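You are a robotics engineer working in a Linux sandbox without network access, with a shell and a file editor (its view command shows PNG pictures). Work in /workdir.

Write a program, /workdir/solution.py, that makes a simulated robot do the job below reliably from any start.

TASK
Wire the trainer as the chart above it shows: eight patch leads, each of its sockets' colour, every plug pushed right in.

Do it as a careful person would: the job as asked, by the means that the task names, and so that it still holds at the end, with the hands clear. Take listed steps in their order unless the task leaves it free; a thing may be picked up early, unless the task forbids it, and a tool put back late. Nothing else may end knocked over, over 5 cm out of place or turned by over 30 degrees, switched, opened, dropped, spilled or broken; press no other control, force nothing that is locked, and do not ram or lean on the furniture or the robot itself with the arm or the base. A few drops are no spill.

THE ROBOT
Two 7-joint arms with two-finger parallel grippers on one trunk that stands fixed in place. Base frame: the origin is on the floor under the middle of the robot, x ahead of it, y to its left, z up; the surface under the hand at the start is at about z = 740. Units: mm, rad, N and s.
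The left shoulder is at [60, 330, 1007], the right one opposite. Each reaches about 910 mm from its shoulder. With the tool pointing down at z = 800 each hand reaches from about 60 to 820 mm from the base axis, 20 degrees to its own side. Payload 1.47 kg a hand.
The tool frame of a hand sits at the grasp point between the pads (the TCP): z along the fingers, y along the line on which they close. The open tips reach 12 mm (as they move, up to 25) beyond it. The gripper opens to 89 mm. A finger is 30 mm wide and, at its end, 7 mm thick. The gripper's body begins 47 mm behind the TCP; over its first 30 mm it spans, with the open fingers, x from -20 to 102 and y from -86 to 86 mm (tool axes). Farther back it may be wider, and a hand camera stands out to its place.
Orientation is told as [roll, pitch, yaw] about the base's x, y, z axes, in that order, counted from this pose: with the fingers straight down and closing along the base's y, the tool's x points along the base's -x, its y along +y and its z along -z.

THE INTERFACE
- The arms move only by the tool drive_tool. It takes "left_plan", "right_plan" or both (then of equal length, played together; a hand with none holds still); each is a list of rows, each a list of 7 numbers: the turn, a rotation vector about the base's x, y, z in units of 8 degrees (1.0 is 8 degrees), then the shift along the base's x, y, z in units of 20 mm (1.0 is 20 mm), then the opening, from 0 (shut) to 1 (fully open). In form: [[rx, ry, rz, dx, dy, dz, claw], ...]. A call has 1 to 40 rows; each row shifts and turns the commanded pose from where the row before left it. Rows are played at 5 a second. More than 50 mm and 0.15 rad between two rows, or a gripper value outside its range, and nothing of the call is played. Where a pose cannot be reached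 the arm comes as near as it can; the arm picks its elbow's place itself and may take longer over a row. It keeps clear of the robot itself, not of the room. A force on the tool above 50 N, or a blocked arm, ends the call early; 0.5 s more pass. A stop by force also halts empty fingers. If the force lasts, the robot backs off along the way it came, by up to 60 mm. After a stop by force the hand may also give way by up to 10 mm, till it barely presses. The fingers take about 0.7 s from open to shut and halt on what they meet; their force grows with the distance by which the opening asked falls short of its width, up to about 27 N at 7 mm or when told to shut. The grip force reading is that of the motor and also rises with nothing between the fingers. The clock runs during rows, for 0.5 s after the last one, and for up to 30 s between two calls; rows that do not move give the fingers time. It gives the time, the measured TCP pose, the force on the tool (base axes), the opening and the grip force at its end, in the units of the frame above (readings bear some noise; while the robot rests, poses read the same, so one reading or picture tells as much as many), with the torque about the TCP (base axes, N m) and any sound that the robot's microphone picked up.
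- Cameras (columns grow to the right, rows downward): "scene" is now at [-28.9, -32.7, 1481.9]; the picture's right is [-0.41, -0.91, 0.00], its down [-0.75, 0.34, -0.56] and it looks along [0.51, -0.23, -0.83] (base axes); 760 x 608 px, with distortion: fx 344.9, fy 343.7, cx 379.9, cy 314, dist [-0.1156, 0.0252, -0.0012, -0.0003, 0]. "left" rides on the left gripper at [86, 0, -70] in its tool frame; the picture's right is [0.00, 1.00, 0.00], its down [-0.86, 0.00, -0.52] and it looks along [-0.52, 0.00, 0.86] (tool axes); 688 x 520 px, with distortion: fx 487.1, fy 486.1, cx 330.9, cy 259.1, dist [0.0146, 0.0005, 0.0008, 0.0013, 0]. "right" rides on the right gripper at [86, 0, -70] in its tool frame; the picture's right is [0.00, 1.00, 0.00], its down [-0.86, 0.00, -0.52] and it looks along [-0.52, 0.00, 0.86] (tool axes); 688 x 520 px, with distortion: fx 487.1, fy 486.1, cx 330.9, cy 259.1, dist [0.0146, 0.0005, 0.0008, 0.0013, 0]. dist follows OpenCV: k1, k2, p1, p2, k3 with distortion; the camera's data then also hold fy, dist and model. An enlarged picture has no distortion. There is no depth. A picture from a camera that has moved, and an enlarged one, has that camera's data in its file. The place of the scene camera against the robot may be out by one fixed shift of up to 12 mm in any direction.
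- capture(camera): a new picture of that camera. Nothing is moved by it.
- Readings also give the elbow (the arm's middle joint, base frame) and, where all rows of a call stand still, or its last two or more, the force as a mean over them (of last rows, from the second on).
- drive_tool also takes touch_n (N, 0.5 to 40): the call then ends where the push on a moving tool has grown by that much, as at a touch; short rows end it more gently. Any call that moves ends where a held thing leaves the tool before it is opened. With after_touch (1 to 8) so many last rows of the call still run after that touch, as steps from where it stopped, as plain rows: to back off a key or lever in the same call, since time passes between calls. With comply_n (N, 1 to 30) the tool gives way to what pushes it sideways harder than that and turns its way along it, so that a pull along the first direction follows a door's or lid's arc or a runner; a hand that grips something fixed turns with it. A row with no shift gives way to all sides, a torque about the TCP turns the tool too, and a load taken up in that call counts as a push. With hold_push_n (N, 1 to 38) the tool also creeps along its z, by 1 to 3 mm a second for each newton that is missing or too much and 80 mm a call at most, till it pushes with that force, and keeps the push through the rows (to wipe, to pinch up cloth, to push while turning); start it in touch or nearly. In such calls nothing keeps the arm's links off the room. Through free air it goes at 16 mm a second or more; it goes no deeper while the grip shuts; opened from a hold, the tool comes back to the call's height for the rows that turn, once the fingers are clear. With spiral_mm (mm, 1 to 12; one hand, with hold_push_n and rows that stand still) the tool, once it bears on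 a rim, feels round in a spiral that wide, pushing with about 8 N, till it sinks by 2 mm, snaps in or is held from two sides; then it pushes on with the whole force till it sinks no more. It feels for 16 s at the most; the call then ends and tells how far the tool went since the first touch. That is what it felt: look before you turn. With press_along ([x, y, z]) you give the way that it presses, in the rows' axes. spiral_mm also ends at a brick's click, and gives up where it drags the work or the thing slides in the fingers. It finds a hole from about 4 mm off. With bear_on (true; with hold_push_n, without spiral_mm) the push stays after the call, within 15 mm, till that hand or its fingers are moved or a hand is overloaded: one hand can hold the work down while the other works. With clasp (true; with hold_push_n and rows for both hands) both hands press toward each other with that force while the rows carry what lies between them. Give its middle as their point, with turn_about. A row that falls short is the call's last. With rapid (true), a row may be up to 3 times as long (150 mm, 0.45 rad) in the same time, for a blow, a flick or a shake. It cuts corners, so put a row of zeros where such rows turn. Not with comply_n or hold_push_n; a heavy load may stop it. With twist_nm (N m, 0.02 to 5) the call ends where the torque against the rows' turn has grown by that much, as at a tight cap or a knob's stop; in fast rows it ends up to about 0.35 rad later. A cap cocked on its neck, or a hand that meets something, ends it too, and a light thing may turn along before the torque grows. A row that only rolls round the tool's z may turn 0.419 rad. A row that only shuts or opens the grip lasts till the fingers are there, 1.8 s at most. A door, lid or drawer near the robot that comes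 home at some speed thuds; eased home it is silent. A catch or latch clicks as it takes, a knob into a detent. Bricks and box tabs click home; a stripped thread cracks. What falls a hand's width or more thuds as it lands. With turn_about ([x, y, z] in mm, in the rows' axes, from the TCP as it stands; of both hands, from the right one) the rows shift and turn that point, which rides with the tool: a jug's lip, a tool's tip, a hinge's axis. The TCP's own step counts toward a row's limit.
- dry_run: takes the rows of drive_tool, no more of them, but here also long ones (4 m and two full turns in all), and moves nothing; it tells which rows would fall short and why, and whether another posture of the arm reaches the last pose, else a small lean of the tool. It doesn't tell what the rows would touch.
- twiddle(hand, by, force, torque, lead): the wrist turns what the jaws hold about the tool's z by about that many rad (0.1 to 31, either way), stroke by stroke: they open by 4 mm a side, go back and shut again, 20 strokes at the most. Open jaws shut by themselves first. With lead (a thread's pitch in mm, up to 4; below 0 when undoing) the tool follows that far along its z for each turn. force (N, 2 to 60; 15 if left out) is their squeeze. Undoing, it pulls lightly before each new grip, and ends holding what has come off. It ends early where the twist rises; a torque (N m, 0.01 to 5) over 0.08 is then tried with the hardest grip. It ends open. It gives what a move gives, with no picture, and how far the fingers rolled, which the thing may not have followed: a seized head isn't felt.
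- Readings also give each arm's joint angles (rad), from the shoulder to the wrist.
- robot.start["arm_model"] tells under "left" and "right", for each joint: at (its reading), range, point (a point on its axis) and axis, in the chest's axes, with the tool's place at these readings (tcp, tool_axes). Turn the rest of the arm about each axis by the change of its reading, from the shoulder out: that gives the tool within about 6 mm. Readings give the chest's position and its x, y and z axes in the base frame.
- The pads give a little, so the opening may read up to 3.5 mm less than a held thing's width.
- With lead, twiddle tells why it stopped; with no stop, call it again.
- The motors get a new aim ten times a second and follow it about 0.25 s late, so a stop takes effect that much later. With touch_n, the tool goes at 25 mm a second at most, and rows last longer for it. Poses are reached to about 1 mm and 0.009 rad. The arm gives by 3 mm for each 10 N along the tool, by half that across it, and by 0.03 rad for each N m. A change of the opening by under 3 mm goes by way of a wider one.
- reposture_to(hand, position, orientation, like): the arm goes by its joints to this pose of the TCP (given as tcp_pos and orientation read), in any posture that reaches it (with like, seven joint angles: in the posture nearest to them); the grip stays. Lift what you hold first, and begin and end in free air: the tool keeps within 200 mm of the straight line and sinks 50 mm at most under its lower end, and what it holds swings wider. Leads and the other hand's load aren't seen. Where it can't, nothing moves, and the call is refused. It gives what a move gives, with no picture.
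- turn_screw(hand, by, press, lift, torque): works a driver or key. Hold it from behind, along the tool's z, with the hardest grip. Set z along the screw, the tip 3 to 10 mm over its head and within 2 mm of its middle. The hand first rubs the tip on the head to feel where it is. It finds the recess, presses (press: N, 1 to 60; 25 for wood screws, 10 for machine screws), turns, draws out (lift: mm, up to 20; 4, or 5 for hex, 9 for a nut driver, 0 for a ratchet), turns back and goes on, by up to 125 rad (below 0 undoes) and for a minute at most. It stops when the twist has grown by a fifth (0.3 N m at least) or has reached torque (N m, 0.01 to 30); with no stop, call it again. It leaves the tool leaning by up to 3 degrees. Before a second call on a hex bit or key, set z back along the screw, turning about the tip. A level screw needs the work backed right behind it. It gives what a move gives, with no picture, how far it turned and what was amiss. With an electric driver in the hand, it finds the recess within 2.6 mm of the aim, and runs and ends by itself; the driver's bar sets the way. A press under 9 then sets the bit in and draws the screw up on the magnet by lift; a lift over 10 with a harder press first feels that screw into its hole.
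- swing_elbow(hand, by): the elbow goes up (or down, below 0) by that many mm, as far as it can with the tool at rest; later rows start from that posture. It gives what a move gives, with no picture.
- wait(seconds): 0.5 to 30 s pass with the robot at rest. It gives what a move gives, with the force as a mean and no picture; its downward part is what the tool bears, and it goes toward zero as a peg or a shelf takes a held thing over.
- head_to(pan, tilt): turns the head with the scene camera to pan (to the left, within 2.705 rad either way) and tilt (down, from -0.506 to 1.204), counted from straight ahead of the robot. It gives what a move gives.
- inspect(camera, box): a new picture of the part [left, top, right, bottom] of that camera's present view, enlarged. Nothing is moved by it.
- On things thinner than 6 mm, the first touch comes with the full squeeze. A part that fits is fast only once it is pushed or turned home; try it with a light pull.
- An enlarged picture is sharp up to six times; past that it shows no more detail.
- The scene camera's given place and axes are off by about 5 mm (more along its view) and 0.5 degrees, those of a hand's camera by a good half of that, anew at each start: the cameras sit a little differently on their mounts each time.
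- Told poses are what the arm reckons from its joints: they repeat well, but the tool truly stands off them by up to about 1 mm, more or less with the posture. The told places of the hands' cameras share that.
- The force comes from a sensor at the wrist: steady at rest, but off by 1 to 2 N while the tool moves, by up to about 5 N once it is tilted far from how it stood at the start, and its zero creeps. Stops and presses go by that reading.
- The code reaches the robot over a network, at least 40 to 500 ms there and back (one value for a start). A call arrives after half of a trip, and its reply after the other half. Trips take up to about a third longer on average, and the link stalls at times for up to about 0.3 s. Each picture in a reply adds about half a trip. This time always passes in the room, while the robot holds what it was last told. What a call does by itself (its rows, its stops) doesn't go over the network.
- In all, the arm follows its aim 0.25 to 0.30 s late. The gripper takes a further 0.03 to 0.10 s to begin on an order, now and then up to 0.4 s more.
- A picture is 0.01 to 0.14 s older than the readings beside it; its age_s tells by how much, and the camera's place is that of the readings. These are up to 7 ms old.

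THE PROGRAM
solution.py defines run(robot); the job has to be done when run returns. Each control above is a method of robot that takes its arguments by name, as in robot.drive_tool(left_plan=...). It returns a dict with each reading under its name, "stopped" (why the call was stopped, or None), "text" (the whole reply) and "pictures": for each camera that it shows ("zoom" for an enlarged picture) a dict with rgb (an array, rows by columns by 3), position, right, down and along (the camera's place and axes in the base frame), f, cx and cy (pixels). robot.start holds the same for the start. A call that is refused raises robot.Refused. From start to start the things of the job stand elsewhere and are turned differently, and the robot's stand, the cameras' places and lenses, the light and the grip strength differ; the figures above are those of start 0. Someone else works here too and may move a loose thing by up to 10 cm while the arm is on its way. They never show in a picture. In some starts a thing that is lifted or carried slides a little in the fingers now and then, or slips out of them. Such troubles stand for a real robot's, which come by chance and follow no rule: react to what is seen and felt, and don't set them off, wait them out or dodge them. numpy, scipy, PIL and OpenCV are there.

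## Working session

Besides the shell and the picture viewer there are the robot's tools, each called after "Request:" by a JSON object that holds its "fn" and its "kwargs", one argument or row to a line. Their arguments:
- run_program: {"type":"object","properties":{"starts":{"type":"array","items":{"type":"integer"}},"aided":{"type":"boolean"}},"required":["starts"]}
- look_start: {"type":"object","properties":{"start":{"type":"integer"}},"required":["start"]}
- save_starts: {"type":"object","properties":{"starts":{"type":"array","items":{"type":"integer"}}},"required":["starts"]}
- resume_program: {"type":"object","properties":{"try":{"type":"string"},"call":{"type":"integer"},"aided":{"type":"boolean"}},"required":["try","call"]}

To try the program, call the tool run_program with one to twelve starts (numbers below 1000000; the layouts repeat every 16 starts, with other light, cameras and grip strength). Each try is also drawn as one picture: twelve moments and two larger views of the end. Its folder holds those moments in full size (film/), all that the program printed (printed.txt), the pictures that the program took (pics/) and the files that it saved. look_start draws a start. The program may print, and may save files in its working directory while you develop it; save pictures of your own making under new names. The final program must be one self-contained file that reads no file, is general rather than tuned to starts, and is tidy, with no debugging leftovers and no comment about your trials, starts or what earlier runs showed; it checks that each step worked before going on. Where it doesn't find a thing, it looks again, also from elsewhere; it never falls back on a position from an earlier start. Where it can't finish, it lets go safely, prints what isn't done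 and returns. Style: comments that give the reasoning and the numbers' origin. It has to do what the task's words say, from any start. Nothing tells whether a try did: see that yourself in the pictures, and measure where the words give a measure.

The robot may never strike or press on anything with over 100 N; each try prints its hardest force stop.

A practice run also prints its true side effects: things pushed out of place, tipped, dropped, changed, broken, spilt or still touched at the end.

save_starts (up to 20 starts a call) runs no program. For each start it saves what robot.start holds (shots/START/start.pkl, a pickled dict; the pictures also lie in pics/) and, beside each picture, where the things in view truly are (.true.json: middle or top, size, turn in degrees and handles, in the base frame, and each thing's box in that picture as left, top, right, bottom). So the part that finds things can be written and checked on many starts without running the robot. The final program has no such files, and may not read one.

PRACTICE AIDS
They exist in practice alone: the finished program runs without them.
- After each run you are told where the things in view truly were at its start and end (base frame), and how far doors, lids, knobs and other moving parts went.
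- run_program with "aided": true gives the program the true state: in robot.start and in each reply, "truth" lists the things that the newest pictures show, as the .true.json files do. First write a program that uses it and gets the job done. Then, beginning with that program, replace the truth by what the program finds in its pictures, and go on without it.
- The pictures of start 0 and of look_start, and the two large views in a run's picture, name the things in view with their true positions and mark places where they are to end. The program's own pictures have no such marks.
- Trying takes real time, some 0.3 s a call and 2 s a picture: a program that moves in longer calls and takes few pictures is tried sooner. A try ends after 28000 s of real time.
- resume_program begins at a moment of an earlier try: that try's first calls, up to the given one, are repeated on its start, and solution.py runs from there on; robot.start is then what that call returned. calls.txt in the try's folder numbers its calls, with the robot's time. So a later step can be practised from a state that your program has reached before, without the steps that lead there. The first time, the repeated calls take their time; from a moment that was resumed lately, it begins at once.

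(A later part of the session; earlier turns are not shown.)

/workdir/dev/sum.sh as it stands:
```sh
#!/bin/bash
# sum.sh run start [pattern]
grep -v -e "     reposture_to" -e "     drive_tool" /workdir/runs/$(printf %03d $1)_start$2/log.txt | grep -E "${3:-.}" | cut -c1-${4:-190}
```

```bash
cd /workdir && for s in 4 12 13 14; do echo "#### $s"; dev/sum.sh 14 $s "===|SETBACK|lay |lay again|free plug \[|move plug|refused" 200; done
```

```text
#### 4
[12 18s 33r] === lead 7 12
[15 25s 43r] lay [-157.38 -156.95    6.5 ] 4.5 [-135.    91.     6.5] [0. 1. 0.]
[26 55s 99r] refused it found no way there; nothing moved
[27 57s 105r] refused it found no way there; nothing moved
[54 99s 197r] free plug [-108.91  123.64    6.5 ] [0.86 0.51 0.  ] planned [-135.    91.     6.5] [0. 1. 0.]
[85 143s 288r] === lead 3 13
[87 146s 292r] lay [ -53.2 -272.2    6.5] 1.4 [-195.  -265.     6.5] [-0. -1.  0.]
[96 172s 340r] refused it found no way there; nothing moved
[126 243s 548r] free plug [-189.13 -257.05    6.5 ] [-0.63 -0.78  0.  ] planned [-195.  -265.     6.5] [-0. -1.  0.]
[148 279s 621r] === lead 5 14
[150 281s 625r] lay [-140.95 -230.05    6.5 ] 0.9 [-175.  -277.     6.5] [-0. -1.  0.]
[162 311s 674r] refused it found no way there; nothing moved
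[209 382s 862r] free plug [-113.19 -271.51    6.5 ] [-0.42 -0.91  0.  ] planned [-175.  -277.     6.5] [-0. -1.  0.]
[209 382s 864r] move plug green [-113.19 -271.51    6.5 ] to [-170.  -195.     6.5] [-0.91  0.42  0.  ] {'slant': 75, 'twist': 0} 0.0
[219 404s 901r] SETBACK the free plug had to be turned first
[221 408s 907r] free plug [-171.23 -203.06    6.5 ] [-1.    0.06  0.  ] planned [-170.  -195.     6.5] [-0.91  0.42  0.  ]
[247 452s 995r] === lead 6 15
[249 454s 999r] lay [  31.04 -280.24    6.5 ] 1.0 [-175.  -319.     6.5] [-0. -1.  0.]
[258 482s 1046r] refused it found no way there; nothing moved
[287 527s 1134r] free plug [-124.78 -318.38    6.5 ] [-0.48 -0.88  0.  ] planned [-175.  -319.     6.5] [-0. -1.  0.]
[287 527s 1137r] move plug green [-124.78 -318.38    6.5 ] to [-170.  -267.     6.5] [-0.48 -0.88  0.  ] {'slant': 75, 'twist': 0} 0.0
[300 550s 1164r] SETBACK the free plug had to be turned first
[302 555s 1170r] free plug [-171.86 -269.24    6.5 ] [-0.59 -0.81  0.  ] planned [-170.  -267.     6.5] [-0.48 -0.88  0.  ]
[332 609s 1263r] === lead 2 11
[335 613s 1270r] lay [-171.75  140.98    6.5 ] 1.6 [-195.   193.     6.5] [0. 1. 0.]
[376 687s 1391r] free plug [-199.54  217.77    6.5 ] [-0.17  0.99  0.  ] planned [-195.   193.     6.5] [0. 1. 0.]
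[402 727s 1455r] === lead 4 10
[404 729s 1459r] lay [-135.09  218.66    6.5 ] 1.0 [-175.   235.     6.5] [0. 1. 0.]
[437 794s 1587r] free plug [-159.09  227.92    6.5 ] [0.01 1.   0.  ] planned [-175.   235.     6.5] [0. 1. 0.]
[467 841s 1667r] === lead 0 9
[469 843s 1672r] lay [-114.5   142.15    6.5 ] 1.0 [-175.   277.     6.5] [0. 1. 0.]
[501 901s 1788r] free plug [-130.69  224.59    6.5 ] [0.27 0.96 0.  ] planned [-175.   277.     6.5] [0. 1. 0.]
[528 943s 1860r] === lead 1 8
[530 945s 1864r] lay [ 24.39 281.08   6.5 ] 0.6 [-175.   319.     6.5] [0. 1. 0.]
[539 972s 1909r] refused it found no way there; nothing moved
[566 1011s 1986r] free plug [-139.27  289.3     6.5 ] [-0.21  0.98  0.  ] planned [-175.   319.     6.5] [0. 1. 0.]
#### 12
[12 21s 39r] === lead 7 12
[15 26s 51r] lay [-177.11 -164.81    6.5 ] 5.6 [-135.   121.     6.5] [0. 1. 0.]
[25 56s 104r] refused it found no way there; nothing moved
[46 88s 181r] free plug [-153.08  125.71    6.5 ] [0.2  0.98 0.  ] planned [-135.   121.     6.5] [0. 1. 0.]
[79 142s 286r] === lead 3 13
[82 151s 300r] lay [-112.52 -168.69    6.5 ] 1.1 [-175.  -235.     6.5] [-0. -1.  0.]
[117 214s 453r] free plug [-129.01 -256.84    6.5 ] [-0.4  -0.92  0.  ] planned [-175.  -235.     6.5] [-0. -1.  0.]
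[117 214s 453r] move plug yellow [-129.01 -256.84    6.5 ] to [-170.    87.     6.5] [-0.37  0.93  0.  ] {'slant': 75, 'twist': 0} 0.0
[127 234s 491r] SETBACK the free plug had to be turned first
[129 240s 499r] free plug [-171.4    81.14    6.5 ] [-0.65  0.76  0.  ] planned [-170.    87.     6.5] [-0.37  0.93  0.  ]
[135 250s 516r] SETBACK another lead lies against the yellow plug
[137 255s 525r] free plug [-172.15   80.91    6.5 ] [-0.65  0.76  0.  ] planned [-171.4    81.14    6.5 ] [-0.65  0.76  0.  ]
[143 265s 541r] SETBACK another lead lies against the yellow plug
[145 271s 550r] free plug [-171.06   81.39    6.5 ] [-0.65  0.76  0.  ] planned [-172.15   80.91    6.5 ] [-0.65  0.76  0.  ]
[145 271s 551r] lay again 1.0 [-175.  -235.     6.5] [-0. -1.  0.]
[153 287s 582r] refused it found no way there; nothing moved
[158 307s 628r] refused it found no way there; nothing moved
[176 335s 702r] free plug [-184.03 -194.16    6.5 ] [-0.77 -0.63  0.  ] planned [-175.  -235.     6.5] [-0. -1.  0.]
[176 335s 702r] move plug yellow [-184.03 -194.16    6.5 ] to [-170.    57.     6.5] [-0.63  0.77  0.  ] {'slant': 75, 'twist': 0} 0.0
[186 356s 739r] SETBACK the free plug had to be turned first
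[188 361s 748r] free plug [-173.94   54.77    6.5 ] [-0.59  0.81  0.  ] planned [-170.    57.     6.5] [-0.63  0.77  0.  ]
[199 379s 781r] SETBACK the fingers didn't close on the yellow plug alone
[202 386s 792r] free plug [-184.55   68.84    6.5 ] [-0.78  0.63  0.  ] planned [-173.94   54.77    6.5 ] [-0.59  0.81  0.  ]
[202 386s 792r] move plug yellow [-184.55   68.84    6.5 ] to [-170.  -183.     6.5] [-0.51  0.86  0.  ] {'slant': 75, 'twist': 0} 0.0
[207 399s 810r] SETBACK the fingers came down on something
[210 406s 821r] free plug [-181.32   72.6     6.5 ] [-0.77  0.63  0.  ] planned [-184.55   68.84    6.5 ] [-0.78  0.63  0.  ]
[210 406s 822r] move plug yellow [-181.32   72.6     6.5 ] to [-170.  -183.     6.5] [-0.51  0.86  0.  ] {'slant': 75, 'twist': 0} 0.0
[215 418s 836r] SETBACK the fingers came down on something
[218 426s 847r] free plug [-181.46   72.42    6.5 ] [-0.77  0.63  0.  ] planned [-181.32   72.6     6.5 ] [-0.77  0.63  0.  ]
[218 426s 848r] lay again 1.0 [-175.  -235.     6.5] [-0. -1.  0.]
[226 442s 876r] refused it found no way there; nothing moved
[231 462s 924r] refused it found no way there; nothing moved
[251 491s 1004r] === lead 5 14
[253 494s 1010r] lay [  13.08 -199.69    6.5 ] 1.3 [-175.  -307.     6.5] [-0. -1.  0.]
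[263 524s 1061r] refused it found no way there; nothing moved
[275 548s 1128r] SETBACK the green plug slipped out of the fingers
[279 555s 1143r] lay [ -78.04 -278.67    6.5 ] 2.5 [-175.    37.     6.5] [0. 1. 0.]
[290 586s 1191r] refused it found no way there; nothing moved
[320 631s 1304r] free plug [-184.85   45.07    6.5 ] [-0.1   0.99  0.  ] planned [-175.    37.     6.5] [0. 1. 0.]
[349 680s 1382r] === lead 6 15
[352 690s 1393r] lay [ -80.07 -133.48    6.5 ] 1.4 [-195.  -349.     6.5] [-0. -1.  0.]
[361 705s 1416r] SETBACK the fingers came down on something
[364 710s 1426r] lay [ -79.33 -134.81    6.5 ] 1.5 [-195.  -349.     6.5] [-0. -1.  0.]
[391 760s 1522r] free plug [-170.94 -291.29    6.5 ] [-0.5  -0.87  0.  ] planned [-195.  -349.     6.5] [-0. -1.  0.]
[395 768s 1532r] SETBACK the fingers came down on something
[398 774s 1541r] free plug [-180.94 -289.33    6.5 ] [-0.8  -0.61  0.  ] planned [-170.94 -291.29    6.5 ] [-0.5  -0.87  0.  ]
[429 820s 1620r] === lead 2 11
[432 825s 1627r] lay [-185.02  163.8     6.5 ] 0.7 [-175.   193.     6.5] [0. 1. 0.]
[442 849s 1666r] refused it found no way there; nothing moved
[471 892s 1759r] free plug [-145.27  134.41    6.5 ] [-0.53  0.85  0.  ] planned [-175.   193.     6.5] [0. 1. 0.]
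[471 892s 1760r] move plug yellow [-145.27  134.41    6.5 ] to [-170.   171.     6.5] [-0.85 -0.53  0.  ] {'slant': 75, 'twist': 0} 0.0
[475 901s 1771r] SETBACK the fingers came down on something
[478 906s 1781r] free plug [-144.52  133.51    6.5 ] [-0.53  0.85  0.  ] planned [-145.27  134.41    6.5 ] [-0.53  0.85  0.  ]
[478 906s 1781r] move plug yellow [-144.52  133.51    6.5 ] to [-170.   171.     6.5] [-0.85 -0.53  0.  ] {'slant': 75, 'twist': 0} 0.0
[482 915s 1794r] SETBACK the fingers came down on something
[485 921s 1802r] free plug [-144.24  132.96    6.5 ] [-0.53  0.85  0.  ] planned [-144.52  133.51    6.5 ] [-0.53  0.85  0.  ]
[485 921s 1803r] lay again 0.8 [-175.   193.     6.5] [0. 1. 0.]
[493 936s 1824r] refused it found no way there; nothing moved
[498 955s 1869r] refused it found no way there; nothing moved
[529 1000s 1957r] free plug [-210.03  123.68    6.5 ] [-0.83  0.56  0.  ] planned [-175.   193.     6.5] [0. 1. 0.]
[552 1035s 2018r] === lead 4 10
[554 1038s 2023r] lay [-28.15 210.08   6.5 ] 0.9 [-175.   235.     6.5] [0. 1. 0.]
[597 1112s 2182r] free plug [-140.24  230.57    6.5 ] [-0.53  0.85  0.  ] planned [-175.   235.     6.5] [0. 1. 0.]
[597 1112s 2185r] move plug yellow [-140.24  230.57    6.5 ] to [-190.   153.     6.5] [-0.85 -0.53  0.  ] {'slant': 75, 'twist': 0} 0.0
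[602 1124s 2193r] SETBACK the fingers came down on something
[605 1130s 2199r] free plug [-140.28  230.62    6.5 ] [-0.53  0.85  0.  ] planned [-140.24  230.57    6.5 ] [-0.53  0.85  0.  ]
[605 1130s 2201r] move plug yellow [-140.28  230.62    6.5 ] to [-190.   153.     6.5] [-0.85 -0.53  0.  ] {'slant': 75, 'twist': 0} 0.0
[610 1141s 2209r] SETBACK the fingers came down on something
[613 1146s 2215r] free plug [-140.33  230.47    6.5 ] [-0.53  0.85  0.  ] planned [-140.28  230.62    6.5 ] [-0.53  0.85  0.  ]
[613 1146s 2215r] lay again 0.7 [-175.   235.     6.5] [0. 1. 0.]
[621 1162s 2230r] refused it found no way there; nothing moved
[626 1181s 2259r] refused it found no way there; nothing moved
[660 1227s 2332r] free plug [-181.85  203.08    6.5 ] [-0.76  0.65  0.  ] planned [-175.   235.     6.5] [0. 1. 0.]
[660 1227s 2333r] move plug yellow [-181.85  203.08    6.5 ] to [-170.   -57.     6.5] [-0.65 -0.76  0.  ] {'slant': 75, 'twist': 0} 0.0
[670 1247s 2357r] SETBACK the free plug had to be turned first
[672 1252s 2363r] free plug [-165.64  -58.5     6.5 ] [-0.41 -0.91  0.  ] planned [-170.   -57.     6.5] [-0.65 -0.76  0.  ]
[698 1298s 2439r] === lead 0 9
[700 1301s 2443r] lay [-120.64  227.75    6.5 ] 1.0 [-175.   277.     6.5] [0. 1. 0.]
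[709 1328s 2485r] refused it found no way there; nothing moved
[734 1362s 2564r] free plug [-113.57  271.38    6.5 ] [-0.12  0.99  0.  ] planned [-175.   277.     6.5] [0. 1. 0.]
[771 1415s 2663r] === lead 1 8
[782 1431s 2691r] move plug blue [186.55 220.96   6.5 ] to [-70.  250.    6.5] [ 0.53 -0.85  0.  ] {'slant': 60, 'twist': 0} 0.7777720466191363
[792 1449s 2721r] SETBACK a lead had to be moved first
[795 1456s 2732r] lay [-92.64 246.77   6.5 ] 1.1 [-175.   319.     6.5] [0. 1. 0.]
[804 1482s 2778r] refused it found no way there; nothing moved
[828 1515s 2845r] free plug [-130.28  263.16    6.5 ] [-0.27  0.96  0.  ] planned [-175.   319.     6.5] [0. 1. 0.]
#### 13
[11 13s 26r] === lead 7 12
[14 20s 38r] lay [-202.61 -263.82    6.5 ] 1.4 [-195.  -223.     6.5] [ 0. -1.  0.]
[24 48s 92r] refused it found no way there; nothing moved
[50 101s 246r] free plug [-131.34 -201.94    6.5 ] [-0.58 -0.81  0.  ] planned [-195.  -223.     6.5] [ 0. -1.  0.]
[50 101s 248r] move plug green [-131.34 -201.94    6.5 ] to [-170.    69.     6.5] [-0.16  0.99  0.  ] {'slant': 75, 'twist': 0} 1.4004074651188352
[64 127s 297r] SETBACK the free plug had to be turned first
[66 133s 305r] free plug [-171.39   66.86    6.5 ] [-0.25  0.97  0.  ] planned [-170.    69.     6.5] [-0.16  0.99  0.  ]
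[74 150s 325r] refused it found no way there; nothing moved
[91 176s 382r] === lead 3 13
[93 178s 392r] lay [-117.15 -100.88    6.5 ] 2.1 [-175.  -235.     6.5] [ 0. -1.  0.]
[103 211s 440r] refused it found no way there; nothing moved
[129 256s 551r] free plug [-190.5  -209.15    6.5 ] [-0.12 -0.99  0.  ] planned [-175.  -235.     6.5] [ 0. -1.  0.]
[162 308s 643r] === lead 5 14
[165 313s 651r] lay [ -97.14 -217.42    6.5 ] 1.3 [-175.  -307.     6.5] [ 0. -1.  0.]
[174 341s 698r] refused it found no way there; nothing moved
[196 377s 764r] free plug [-162.17 -271.28    6.5 ] [-0.03 -1.    0.  ] planned [-175.  -307.     6.5] [ 0. -1.  0.]
[230 431s 893r] === lead 6 15
[232 433s 898r] move plug green [ 140.63 -262.38    6.5 ] to [ -70.  -250.     6.5] [-0.32  0.95  0.  ] {'slant': 75, 'twist': -15} 2.7463033814819133
[243 456s 929r] SETBACK a lead had to be moved first
[245 462s 937r] lay [ -74.81 -257.52    6.5 ] 0.7 [-175.  -319.     6.5] [ 0. -1.  0.]
[254 488s 983r] refused it found no way there; nothing moved
[276 524s 1051r] free plug [-142.9  -313.88    6.5 ] [ 0.09 -1.    0.  ] planned [-175.  -319.     6.5] [ 0. -1.  0.]
[310 577s 1141r] === lead 2 11
[313 582s 1150r] lay [-37.09 199.03   6.5 ] 2.0 [-175.  -151.     6.5] [ 0. -1.  0.]
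[329 617s 1218r] SETBACK the yellow plug sits badly in the fingers
[335 630s 1247r] lay [-161.09  205.33    6.5 ] 1.4 [-195.   193.     6.5] [-0.  1.  0.]
[362 684s 1362r] free plug [-165.82  186.14    6.5 ] [-0.05  1.    0.  ] planned [-195.   193.     6.5] [-0.  1.  0.]
[384 719s 1421r] === lead 4 10
[393 735s 1442r] move plug yellow [-180.37  -90.17    6.5 ] to [-130.    40.     6.5] [ 0.43 -0.9   0.  ] {'slant': 75, 'twist': 0} 2.414357226502628
[405 759s 1480r] SETBACK a lead had to be moved first
[409 768s 1490r] lay [-149.2    35.39    6.5 ] 1.0 [-175.   235.     6.5] [-0.  1.  0.]
[439 824s 1621r] free plug [-127.35  225.35    6.5 ] [0.19 0.98 0.  ] planned [-175.   235.     6.5] [-0.  1.  0.]
[439 824s 1621r] lay again 0.8 [-175.   235.     6.5] [-0.  1.  0.]
[480 893s 1809r] free plug [-133.89  228.76    6.5 ] [0.08 1.   0.  ] planned [-175.   235.     6.5] [-0.  1.  0.]
[486 902s 1823r] SETBACK another lead lies against the yellow plug
[488 906s 1828r] free plug [-133.94  228.92    6.5 ] [0.09 1.   0.  ] planned [-133.89  228.76    6.5 ] [0.08 1.   0.  ]
[494 913s 1840r] SETBACK another lead lies against the yellow plug
[496 916s 1845r] free plug [-133.69  229.17    6.5 ] [0.09 1.   0.  ] planned [-133.94  228.92    6.5 ] [0.09 1.   0.  ]
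[496 916s 1846r] lay again 0.7 [-175.   235.     6.5] [-0.  1.  0.]
[504 936s 1880r] SETBACK the left hand fell short of its pose
#### 14
[11 26s 42r] === lead 7 12
[14 36s 57r] lay [-183.94 -270.36    6.5 ] 2.1 [-175.  -193.     6.5] [ 0. -1.  0.]
[52 109s 202r] free plug [-171.56 -180.62    6.5 ] [-0.09 -1.    0.  ] planned [-175.  -193.     6.5] [ 0. -1.  0.]
[83 156s 297r] === lead 3 13
[85 158s 302r] lay [-123.21 -166.67    6.5 ] 2.2 [-175.  -235.     6.5] [ 0. -1.  0.]
[124 232s 474r] SETBACK the right arm was stopped: stopped (right hand): the force on the tool passed its limit at 69 N (the readings are from after the stop); the commanded pose is now the measured o
[128 239s 485r] free plug [-160.86 -222.18    6.5 ] [ 0.03 -1.    0.  ] planned [-175.  -235.     6.5] [ 0. -1.  0.]
[134 248s 499r] SETBACK another lead lies against the yellow plug
[136 252s 505r] free plug [-161.15 -222.05    6.5 ] [ 0.02 -1.    0.  ] planned [-160.86 -222.18    6.5 ] [ 0.03 -1.    0.  ]
[142 260s 518r] SETBACK another lead lies against the yellow plug
[144 264s 524r] free plug [-161.47 -222.22    6.5 ] [ 0.02 -1.    0.  ] planned [-161.15 -222.05    6.5 ] [ 0.02 -1.    0.  ]
[144 264s 524r] lay again 2.1 [-175.    79.     6.5] [-0.  1.  0.]
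[190 350s 722r] free plug [-152.59   93.63    6.5 ] [0.26 0.97 0.  ] planned [-175.    79.     6.5] [-0.  1.  0.]
[198 364s 743r] SETBACK the fingers didn't close on the yellow plug alone
[202 369s 753r] free plug [-153.73  110.26    6.5 ] [0.03 1.   0.  ] planned [-152.59   93.63    6.5 ] [0.26 0.97 0.  ]
[213 389s 788r] SETBACK the yellow plug slipped out of the fingers
[214 391s 794r] SETBACK the right arm was stopped: stopped (right hand): the held thing left the tool; the commanded pose is now the measured one
[218 398s 804r] free plug [-107.19  175.68    6.5 ] [0.24 0.97 0.  ] planned [-153.73  110.26    6.5 ] [0.03 1.   0.  ]
[218 398s 805r] lay again 2.1 [-175.    79.     6.5] [-0.  1.  0.]
[260 477s 983r] free plug [-152.38  104.06    6.5 ] [0.21 0.98 0.  ] planned [-175.    79.     6.5] [-0.  1.  0.]
[268 491s 1007r] SETBACK the fingers didn't close on the yellow plug alone
[270 494s 1012r] === lead 5 14
[274 501s 1025r] lay [ -77.91 -156.3     6.5 ] 4.2 [-175.  -277.     6.5] [ 0. -1.  0.]
[309 571s 1159r] free plug [-162.41 -265.47    6.5 ] [-0.05 -1.    0.  ] planned [-175.  -277.     6.5] [ 0. -1.  0.]
[335 612s 1230r] === lead 6 15
[337 614s 1236r] lay [  -1.58 -221.69    6.5 ] 2.4 [-155.  -319.     6.5] [ 0. -1.  0.]
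[367 674s 1339r] free plug [-117.83 -306.4     6.5 ] [ 0.24 -0.97  0.  ] planned [-155.  -319.     6.5] [ 0. -1.  0.]
[398 722s 1419r] === lead 2 11
[402 732s 1441r] lay [-52.75 249.3    6.5 ] 3.0 [-175.  -121.     6.5] [ 0. -1.  0.]
[412 772s 1493r] refused it found no way there; nothing moved
[412 772s 1493r] refused it found no way there; nothing moved
[443 821s 1574r] free plug [-160.61  -10.56    6.5 ] [-0.06  1.    0.  ] planned [-175.  -121.     6.5] [ 0. -1.  0.]
[449 831s 1595r] SETBACK another lead lies against the yellow plug
[451 840s 1604r] free plug [-161.85  -74.79    6.5 ] [-0.04 -1.    0.  ] planned [-160.61  -10.56    6.5 ] [-0.06  1.    0.  ]
[463 866s 1657r] SETBACK the fingers didn't close on the yellow plug alone
[467 872s 1668r] free plug [-162.88  -88.42    6.5 ] [-0.02 -1.    0.  ] planned [-161.85  -74.79    6.5 ] [-0.04 -1.    0.  ]
[474 884s 1688r] SETBACK another lead lies against the yellow plug
[477 889s 1695r] free plug [-163.49  -88.      6.5 ] [-0.03 -1.    0.  ] planned [-162.88  -88.42    6.5 ] [-0.02 -1.    0.  ]
[484 900s 1715r] SETBACK another lead lies against the yellow plug
[487 905s 1722r] free plug [-163.97  -87.89    6.5 ] [-0.03 -1.    0.  ] planned [-163.49  -88.      6.5 ] [-0.03 -1.    0.  ]
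[487 905s 1725r] lay again 3.1 [-175.  -151.     6.5] [ 0. -1.  0.]
[495 925s 1752r] refused it found no way there; nothing moved
[495 925s 1752r] refused it found no way there; nothing moved
[501 943s 1800r] refused it found no way there; nothing moved
[502 946s 1807r] refused it found no way there; nothing moved
[530 988s 1888r] free plug [-138.25 -106.28    6.5 ] [ 0.19 -0.98  0.  ] planned [-175.  -151.     6.5] [ 0. -1.  0.]
[565 1041s 1998r] === lead 4 10
[567 1043s 2007r] lay [-145.66  285.84    6.5 ] 9.4 [-195.   175.     6.5] [-0.  1.  0.]
[577 1072s 2051r] refused it found no way there; nothing moved
[577 1072s 2051r] refused it found no way there; nothing moved
[599 1110s 2148r] SETBACK the left hand fell short of its pose
[603 1118s 2156r] free plug [-154.69   62.58    6.5 ] [0.11 0.99 0.  ] planned [-195.   175.     6.5] [-0.  1.  0.]
[638 1173s 2233r] === lead 0 9
[640 1176s 2240r] move plug red [-125.03  167.98    6.5 ] to [-100.   250.     6.5] [ 0.36 -0.93  0.  ] {'slant': 75, 'twist': 0} 0.3030742424340568
[650 1194s 2257r] SETBACK the fingers came down on something
[655 1203s 2269r] move plug red [-124.01  146.73    6.5 ] to [-100.   250.     6.5] [ 0.62 -0.79  0.  ] {'slant': 75, 'twist': 0} 4.129736132668671
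[665 1223s 2285r] SETBACK the fingers came down on something
[669 1231s 2294r] move plug red [-123.74  167.67    6.5 ] to [-100.   250.     6.5] [ 0.37 -0.93  0.  ] {'slant': 75, 'twist': 0} 0.2688749065977265
[679 1248s 2308r] SETBACK the fingers came down on something
[683 1256s 2317r] move plug red [-125.59  167.86    6.5 ] to [-100.   250.     6.5] [ 0.37 -0.93  0.  ] {'slant': 75, 'twist': 0} 0.35857124222762315
[693 1274s 2332r] SETBACK the fingers came down on something
[697 1282s 2342r] move plug red [-124.92  146.61    6.5 ] to [-100.   250.     6.5] [ 0.62 -0.79  0.  ] {'slant': 75, 'twist': 0} 0.8200271573255454
[706 1300s 2357r] SETBACK the fingers came down on something
[711 1309s 2368r] move plug red [-124.64  146.43    6.5 ] to [-100.   250.     6.5] [ 0.62 -0.79  0.  ] {'slant': 75, 'twist': 0} 0.4517643910789759
[721 1327s 2383r] SETBACK the fingers came down on something
[738 1362s 2414r] SETBACK no red lead could be taken
[756 1400s 2453r] SETBACK no red lead could be taken
[771 1432s 2494r] SETBACK no red lead could be taken
[783 1454s 2525r] SETBACK no red lead could be taken
[784 1454s 2527r] === lead 1 8
[786 1457s 2546r] move plug blue [ 72.8  278.87   6.5 ] to [-70.  280.    6.5] [ 0.04 -1.    0.  ] {'slant': 75, 'twist': 0} 1.0032643231484348
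[796 1493s 2588r] SETBACK a lead had to be moved first
[798 1499s 2597r] lay [-80.11 280.31   6.5 ] 2.8 [-145.87  347.57    6.5 ] [-0.26  0.97  0.  ]
[808 1528s 2649r] refused it found no way there; nothing moved
[832 1563s 2720r] free plug [-140.78  318.97    6.5 ] [0.15 0.99 0.  ] planned [-145.87  347.57    6.5 ] [-0.26  0.97  0.  ]
```

View /workdir/runs/014_start4/film.png

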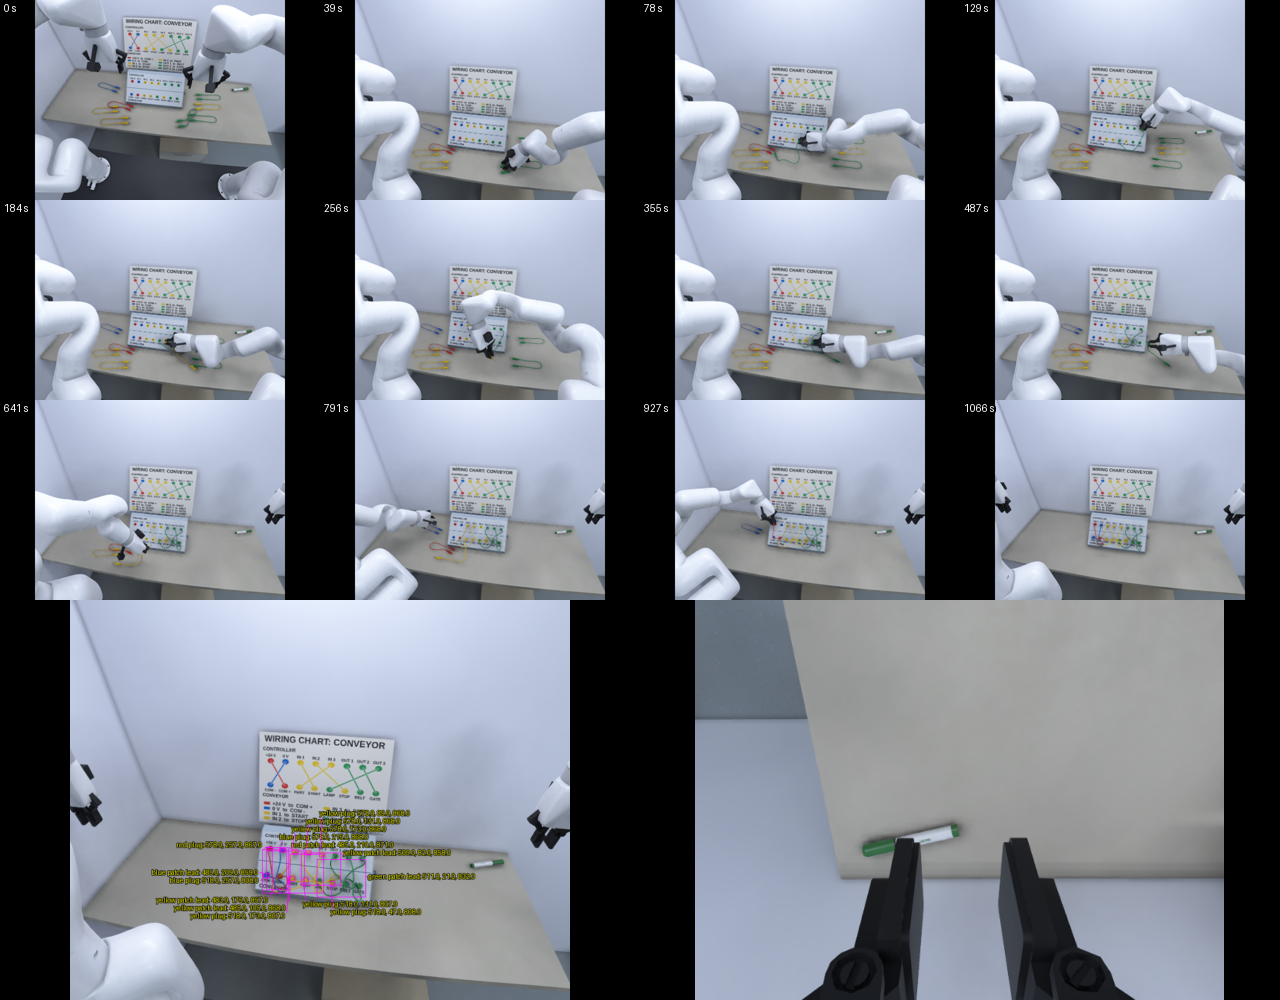

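```bash
cd /workdir && cat dev/pv.py dev/off.py; ls runs/014_start12/*.pkl | xargs -n1 basename | tr '\n' ' ' | cut -c1-1500; grep -n "" runs/014_start12/log.txt | sed -n '/\[117 /,/\[145 /p' | cut -c1-220
```

```text
# pv.py cols width run:start:call ... -> tmp/a.png
exec(open('/workdir/dev/off.py').read())
c,w=int(sys.argv[1]),int(sys.argv[2]); ims=[]
for a in sys.argv[3:]:
    r,s,n=map(int,a.split(':'))
    fs=sorted(glob.glob(f'/workdir/runs/{r:03d}_start{s}/c*.pkl')); ns=[int(f[-8:-4]) for f in fs]; n=max(k for k in ns if k<=n)
    v,pose,b,st=load(r,n,s); im=v.rgb[...,::-1].copy()
    if pose is not None: im=im[::-1,::-1].copy()
    h=int(w*520/688); k=min(w/im.shape[1],h/im.shape[0]); im=cv2.resize(im,None,fx=k,fy=k,interpolation=cv2.INTER_AREA)
    o=np.zeros((h,w,3),np.uint8); o[:im.shape[0],:im.shape[1]]=im[:h,:w]; cv2.putText(o,f'{r}:{s}:{n}',(4,14),0,0.5,(0,0,255),1); ims.append(o)
while len(ims)%c: ims.append(ims[0]*0)
cv2.imwrite('/workdir/tmp/a.png',np.vstack([np.hstack(ims[i:i+c]) for i in range(0,len(ims),c)]))
import glob,sys,os
for _f in sorted(glob.glob('/workdir/src/*.py')): exec(compile(open(_f).read(),_f,'exec'))
exec(open('/workdir/dev/devlib.py').read())
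def load(run,n,st="*"):
    s=pickle.load(open(glob.glob(f'/workdir/runs/{run:03d}_start{st}/c{n:04d}.pkl')[0],'rb')); (cam,p),=s['pictures'].items(); p['rgb']=cv2.imdecode(p['rgb'],1)[...,::-1].copy(); v=View(p); pose=None
    if cam in HANDS:
        pose=(np.array(s[cam+'_tcp_pos']),Rotation.from_euler('xyz',s[cam+'_orientation']).as_matrix()@TOOL_DOWN)
        if cam in s['mounts']: m=Mount(p,pose); m.eye,m.axes=s['mounts'][cam]; v=m.view(p,pose,s[cam+'_grip_width'])
    return v,pose,(Bench(*s['bench']) if s['bench'] else None),s
def start(s): return pickle.load(open(f'/workdir/shots/{s}/start.pkl','rb'))
DEV['file']='/dev/stdout'

cols=[{'r':'red','b':'blue','y':'yellow','g':'green'}[k] for k in 'rbyyygggbryygygg']
def draw(v,plugs,mask=None,k=1):
    im=v.rgb[...,::-1].copy()
    if mask is not None: im[mask>0]=im[mask>0]//2
    im=cv2.resize(im,None,fx=k,fy=k,interpolation=cv2.INTER_CUBIC)
    P=lambda p:((v.project(p)+0.5)*k-0.5)
    for p in plugs:
        cv2.polylines(im,[(cv2.convexHull(P(p.rims()).astype(np.float32))*16).astype(np.int32)],True,(255,0,255),1,cv2.LINE_AA,4)
        a,b=P(p.at(np.array([0,-16.]))).astype(int); cv2.line(im,tuple(a),tuple(b),(255,255,0),1); cv2.putText(im,'%.2f'%p.outline,tuple(b),0,0.4,(0,0,0),1)
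    return im
c0001.pkl c0002.pkl c0003.pkl c0006.pkl c0009.pkl c0010.pkl c0012.pkl c0015.pkl c0018.pkl c0029.pkl c0043.pkl c0046.pkl c0050.pkl c0058.pkl c0076.pkl c0078.pkl c0079.pkl c0082.pkl c0084.pkl c0095.pkl c0113.pkl c0117.pkl c0119.pkl c0129.pkl c0131.pkl c0133.pkl c0135.pkl c0137.pkl c0139.pkl c0141.pkl c0143.pkl c0145.pkl c0162.pkl c0172.pkl c0176.pkl c0178.pkl c0188.pkl c0190.pkl c0192.pkl c0194.pkl c0202.pkl c0204.pkl c0210.pkl c0212.pkl c0218.pkl c0235.pkl c0249.pkl c0251.pkl c0253.pkl c0256.pkl c0267.pkl c0269.pkl c0279.pkl c0283.pkl c0294.pkl c0316.pkl c0320.pkl c0325.pkl c0333.pkl c0347.pkl c0349.pkl c0352.pkl c0355.pkl c0357.pkl c0359.pkl c0364.pkl c0366.pkl c0368.pkl c0378.pkl c0388.pkl c0391.pkl c0393.pkl c0398.pkl c0401.pkl c0409.pkl c0427.pkl c0429.pkl c0432.pkl c0435.pkl c0446.pkl c0468.pkl c0471.pkl c0473.pkl c0478.pkl c0480.pkl c0485.pkl c0502.pkl c0504.pkl c0526.pkl c0529.pkl c0532.pkl c0540.pkl c0550.pkl c0552.pkl c0554.pkl c0556.pkl c0567.pkl c0569.pkl c0571.pkl c0593.pkl c0597.pkl c0599.pkl c0605.pkl c0607.pkl c0613.pkl c0630.pkl c0632.pkl c0634.pkl c0656.pkl c0660.pkl c0662.pkl c0672.pkl c0674.pkl c0682.pkl c0696.pkl c0698.pkl c0700.pkl c0702.pkl c0713.pkl c0715.pkl c0717.pkl c0731.pkl c0734.pkl c0736.pkl c0744.pkl c0769.pkl c0771.pkl c0773.pkl c0775.pkl c0777.pkl c0779.pkl c0782.pkl c0784.pkl c0795.pkl c0797.pkl c0808.pkl c0810.pkl c0824.pkl c0828.pkl c0830.pkl c0838.pkl c0852.pkl c0854.pkl c0857.pkl 
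158:[117 214s 452r] survey [-136. -178.] y(-129,-256) 0.90 c0 g(-115,-284) 0.82 c0 g(-78,-279) 0.78 c60
159:[117 214s 452r] free plug signs [2]
160:[117 214s 452r] way in 3 right 0.6 -47
161:[117 214s 453r] way in 3 left 0.5 40
162:[117 214s 453r] free plug [-129.01 -256.84    6.5 ] [-0.4  -0.92  0.  ] planned [-175.  -235.     6.5] [-0. -1.  0.]
163:[117 214s 453r] move plug yellow [-129.01 -256.84    6.5 ] to [-170.    87.     6.5] [-0.37  0.93  0.  ] {'slant': 75, 'twist': 0} 0.0
164:[118 214s 456r]     reposture_to right 4.2s 4.0r [ 544.9 -205.1  861.1] F [-0.1  0.  -0.1] w 26.0 q [-0.57  0.65  1.1   1.83 -0.75  1.32 -0.35]  
165:[119 218s 458r] close look [0.26 0.39 0.  ] 0.85 crowding 0
166:[120 218s 460r]     drive_tool right 2.0s 2.7r [ 536.3 -223.4  796.1] F [-0.3  0.5  0.3] w 26.0 q [-0.57  0.71  1.    1.93 -0.84  1.18 -0.3 ]  ["right joints allow a turn about the tool's z of: [3.665, -2.967]"]
167:[121 220s 463r]     drive_tool right 1.4s 3.1r [ 536.2 -223.4  775.5] F [ 0.   0.1 -0.1] w 26.0 q [-0.56  0.75  0.98  1.93 -0.89  1.16 -0.28]  ["right joints allow a turn about the tool's z of: [3.665, -2.967]"]
168:[122 221s 466r]     drive_tool right 1.6s 3.1r [ 536.  -223.6  767.6] F [-0.1 -0.5  0.2] w 26.0 q [-0.55  0.76  0.96  1.94 -0.9   1.15 -0.27] stopped in row 5 (right hand): TOUCH ["right joints allow a turn about the
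169:[122 223s 466r] touch True [-0.36  0.02 -0.13]
170:[123 223s 468r]     drive_tool right 1.1s 2.1r [ 536.  -223.6  767.7] F [-0.2  0.   0. ] w 12.0 q [-0.55  0.76  0.96  1.94 -0.9   1.15 -0.27]  ["right joints allow a turn about the tool's z of: [3.665, -2.967]"]
171:[124 224s 484r]     drive_tool right 5.5s 15.4r [494.8  73.2 783.9] F [ 0.1  0.  -0.3] w 12.0 q [ 0.1   0.73  0.66  1.79 -0.27  0.69  2.01]  ["right joints allow a turn about the tool's z of: [1.571, -5.585]"]
172:[125 230s 487r]     drive_tool right 1.7s 3.8r [494.9  72.3 768.8] F [ 0.1 -0.1  0.4] w 12.0 q [ 0.11  0.75  0.64  1.79 -0.28  0.66  2.  ] stopped in row 5 (right hand): TOUCH ["right joints allow a turn about the to
173:[126 231s 489r]     drive_tool right 1.0s 1.9r [494.8  72.2 768.7] F [-0.2 -0.1 -0.5] w 26.0 q [ 0.11  0.75  0.64  1.79 -0.28  0.66  2.  ]  ["right joints allow a turn about the tool's z of: [1.745, -5.585]"]
174:[127 232s 491r]     drive_tool right 1.6s 1.4r [501.7  53.5 861.1] F [-0.2 -0.2  0. ] w 26.0 q [ 0.01  0.57  0.73  1.79 -0.15  0.84  1.94]  ["right joints allow a turn about the tool's z of: [1.396, -5.585]"]
175:[127 234s 491r] SETBACK the free plug had to be turned first
176:[128 234s 496r]     reposture_to right 5.6s 5.2r [453.5  47.5 980.6] F [0.2 0.2 0.1] w 26.0 q [-0.15  0.61  1.19  1.56 -0.47  1.42 -2.07]  
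177:[129 240s 498r] survey [-133.   37.] r(-120,227) 0.84 c0 r(-82,227) 0.88 c0 y(-171,81) 0.89 c0 y(-183,162) 0.86 c0 y(-28,209) 0.88 c0 y(-221,167) 0.79 c0 y(9,216) 0.89 c0
178:[129 240s 498r] free plug signs [1]
179:[129 240s 499r] way in 3 right 0.6 -47
180:[129 240s 499r] way in 3 left 0.6 40
181:[129 240s 499r] free plug [-171.4    81.14    6.5 ] [-0.65  0.76  0.  ] planned [-170.    87.     6.5] [-0.37  0.93  0.  ]
182:[130 240s 504r]     reposture_to right 5.8s 6.2r [530.4  35.9 853.8] F [ 0.  -0.2 -0.5] w 26.0 q [-0.14  0.81  0.84  1.56 -0.07  1.06  1.45]  
183:[132 245s 510r]     drive_tool right 2.2s 4.6r [519.5  27.3 863.7] F [-0.1  0.  -0.2] w 26.0 q [-0.18  0.76  0.87  1.63 -0.04  1.05  1.44]  ["right joints allow a turn about the tool's z of: [1.92, -5.061]"]
184:[133 248s 512r] close look [-3.24  4.08  0.  ] 0.7125 crowding 116
185:[134 248s 514r]     drive_tool right 2.0s 2.7r [540.7  45.3 864.1] F [-0.1 -0.3  0. ] w 26.0 q [-0.09  0.84  0.82  1.48 -0.07  1.11  1.46]  ["right joints allow a turn about the tool's z of: [1.92, -5.061]"]
186:[135 250s 516r] close look [0.16 0.33 0.  ] 0.65 crowding 63
187:[135 250s 516r] SETBACK another lead lies against the yellow plug
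188:[136 250s 522r]     reposture_to right 5.9s 6.6r [453.2  44.  980.3] F [ 0.  -0.4 -0.6] w 26.0 q [-0.25  1.07  1.67  1.53 -0.96  1.7  -1.79]  
189:[137 255s 525r] survey [-134.   33.] r(-121,227) 0.85 c0 r(-83,226) 0.89 c0 y(-184,162) 0.85 c0 y(-221,166) 0.78 c0 y(-172,80) 0.91 c0 y(-29,209) 0.89 c0 y(7,216) 0.89 c0 g(25,-236) 0.42 c0
190:[137 255s 525r] free plug signs [1]
191:[137 255s 525r] way in 3 right 0.6 -47
192:[137 255s 525r] way in 3 left 0.5 40
193:[137 255s 525r] free plug [-172.15   80.91    6.5 ] [-0.65  0.76  0.  ] planned [-171.4    81.14    6.5 ] [-0.65  0.76  0.  ]
194:[138 255s 530r]     reposture_to right 6.0s 6.4r [528.9  36.  853.6] F [-0.1 -0.5 -0.1] w 26.0 q [-0.25  0.91  1.01  1.58 -0.25  1.06  1.56]  
195:[140 261s 535r]     drive_tool right 2.2s 3.0r [518.4  26.9 863.5] F [ 0.2 -0.1 -0.4] w 26.0 q [-0.29  0.87  1.04  1.63 -0.23  1.07  1.56]  ["right joints allow a turn about the tool's z of: [1.745, -5.061]"]
196:[141 264s 537r] close look [-1.43  2.44  0.  ] 0.5875 crowding 111
197:[142 264s 539r]     drive_tool right 1.8s 2.1r [540.5  44.3 863.9] F [ 0.2 -0.1  0.1] w 26.0 q [-0.19  0.93  0.99  1.48 -0.24  1.13  1.56]  ["right joints allow a turn about the tool's z of: [1.745, -5.061]"]
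198:[143 265s 541r] SETBACK another lead lies against the yellow plug
199:[144 265s 546r]     reposture_to right 6.0s 6.3r [452.6  43.6 980.7] F [ 0.  -0.2 -0.3] w 26.0 q [-0.2   0.62  1.24  1.59 -0.5   1.42 -2.04]  
200:[145 271s 550r] survey [-135.   33.] r(-82,227) 0.89 c0 r(-119,228) 0.84 c0 y(-171,81) 0.90 c0 y(-220,167) 0.78 c0 y(-27,210) 0.89 c0 y(9,217) 0.89 c0 y(-183,163) 0.82 c0
```

```bash
cd /workdir && python dev/pv.py 4 480 14:12:117 14:12:119 14:12:129 14:12:131 14:12:133 14:12:135 14:12:176 14:12:178 14:12:188 14:12:190 14:12:202 14:12:204
```

```text
(no output)
```

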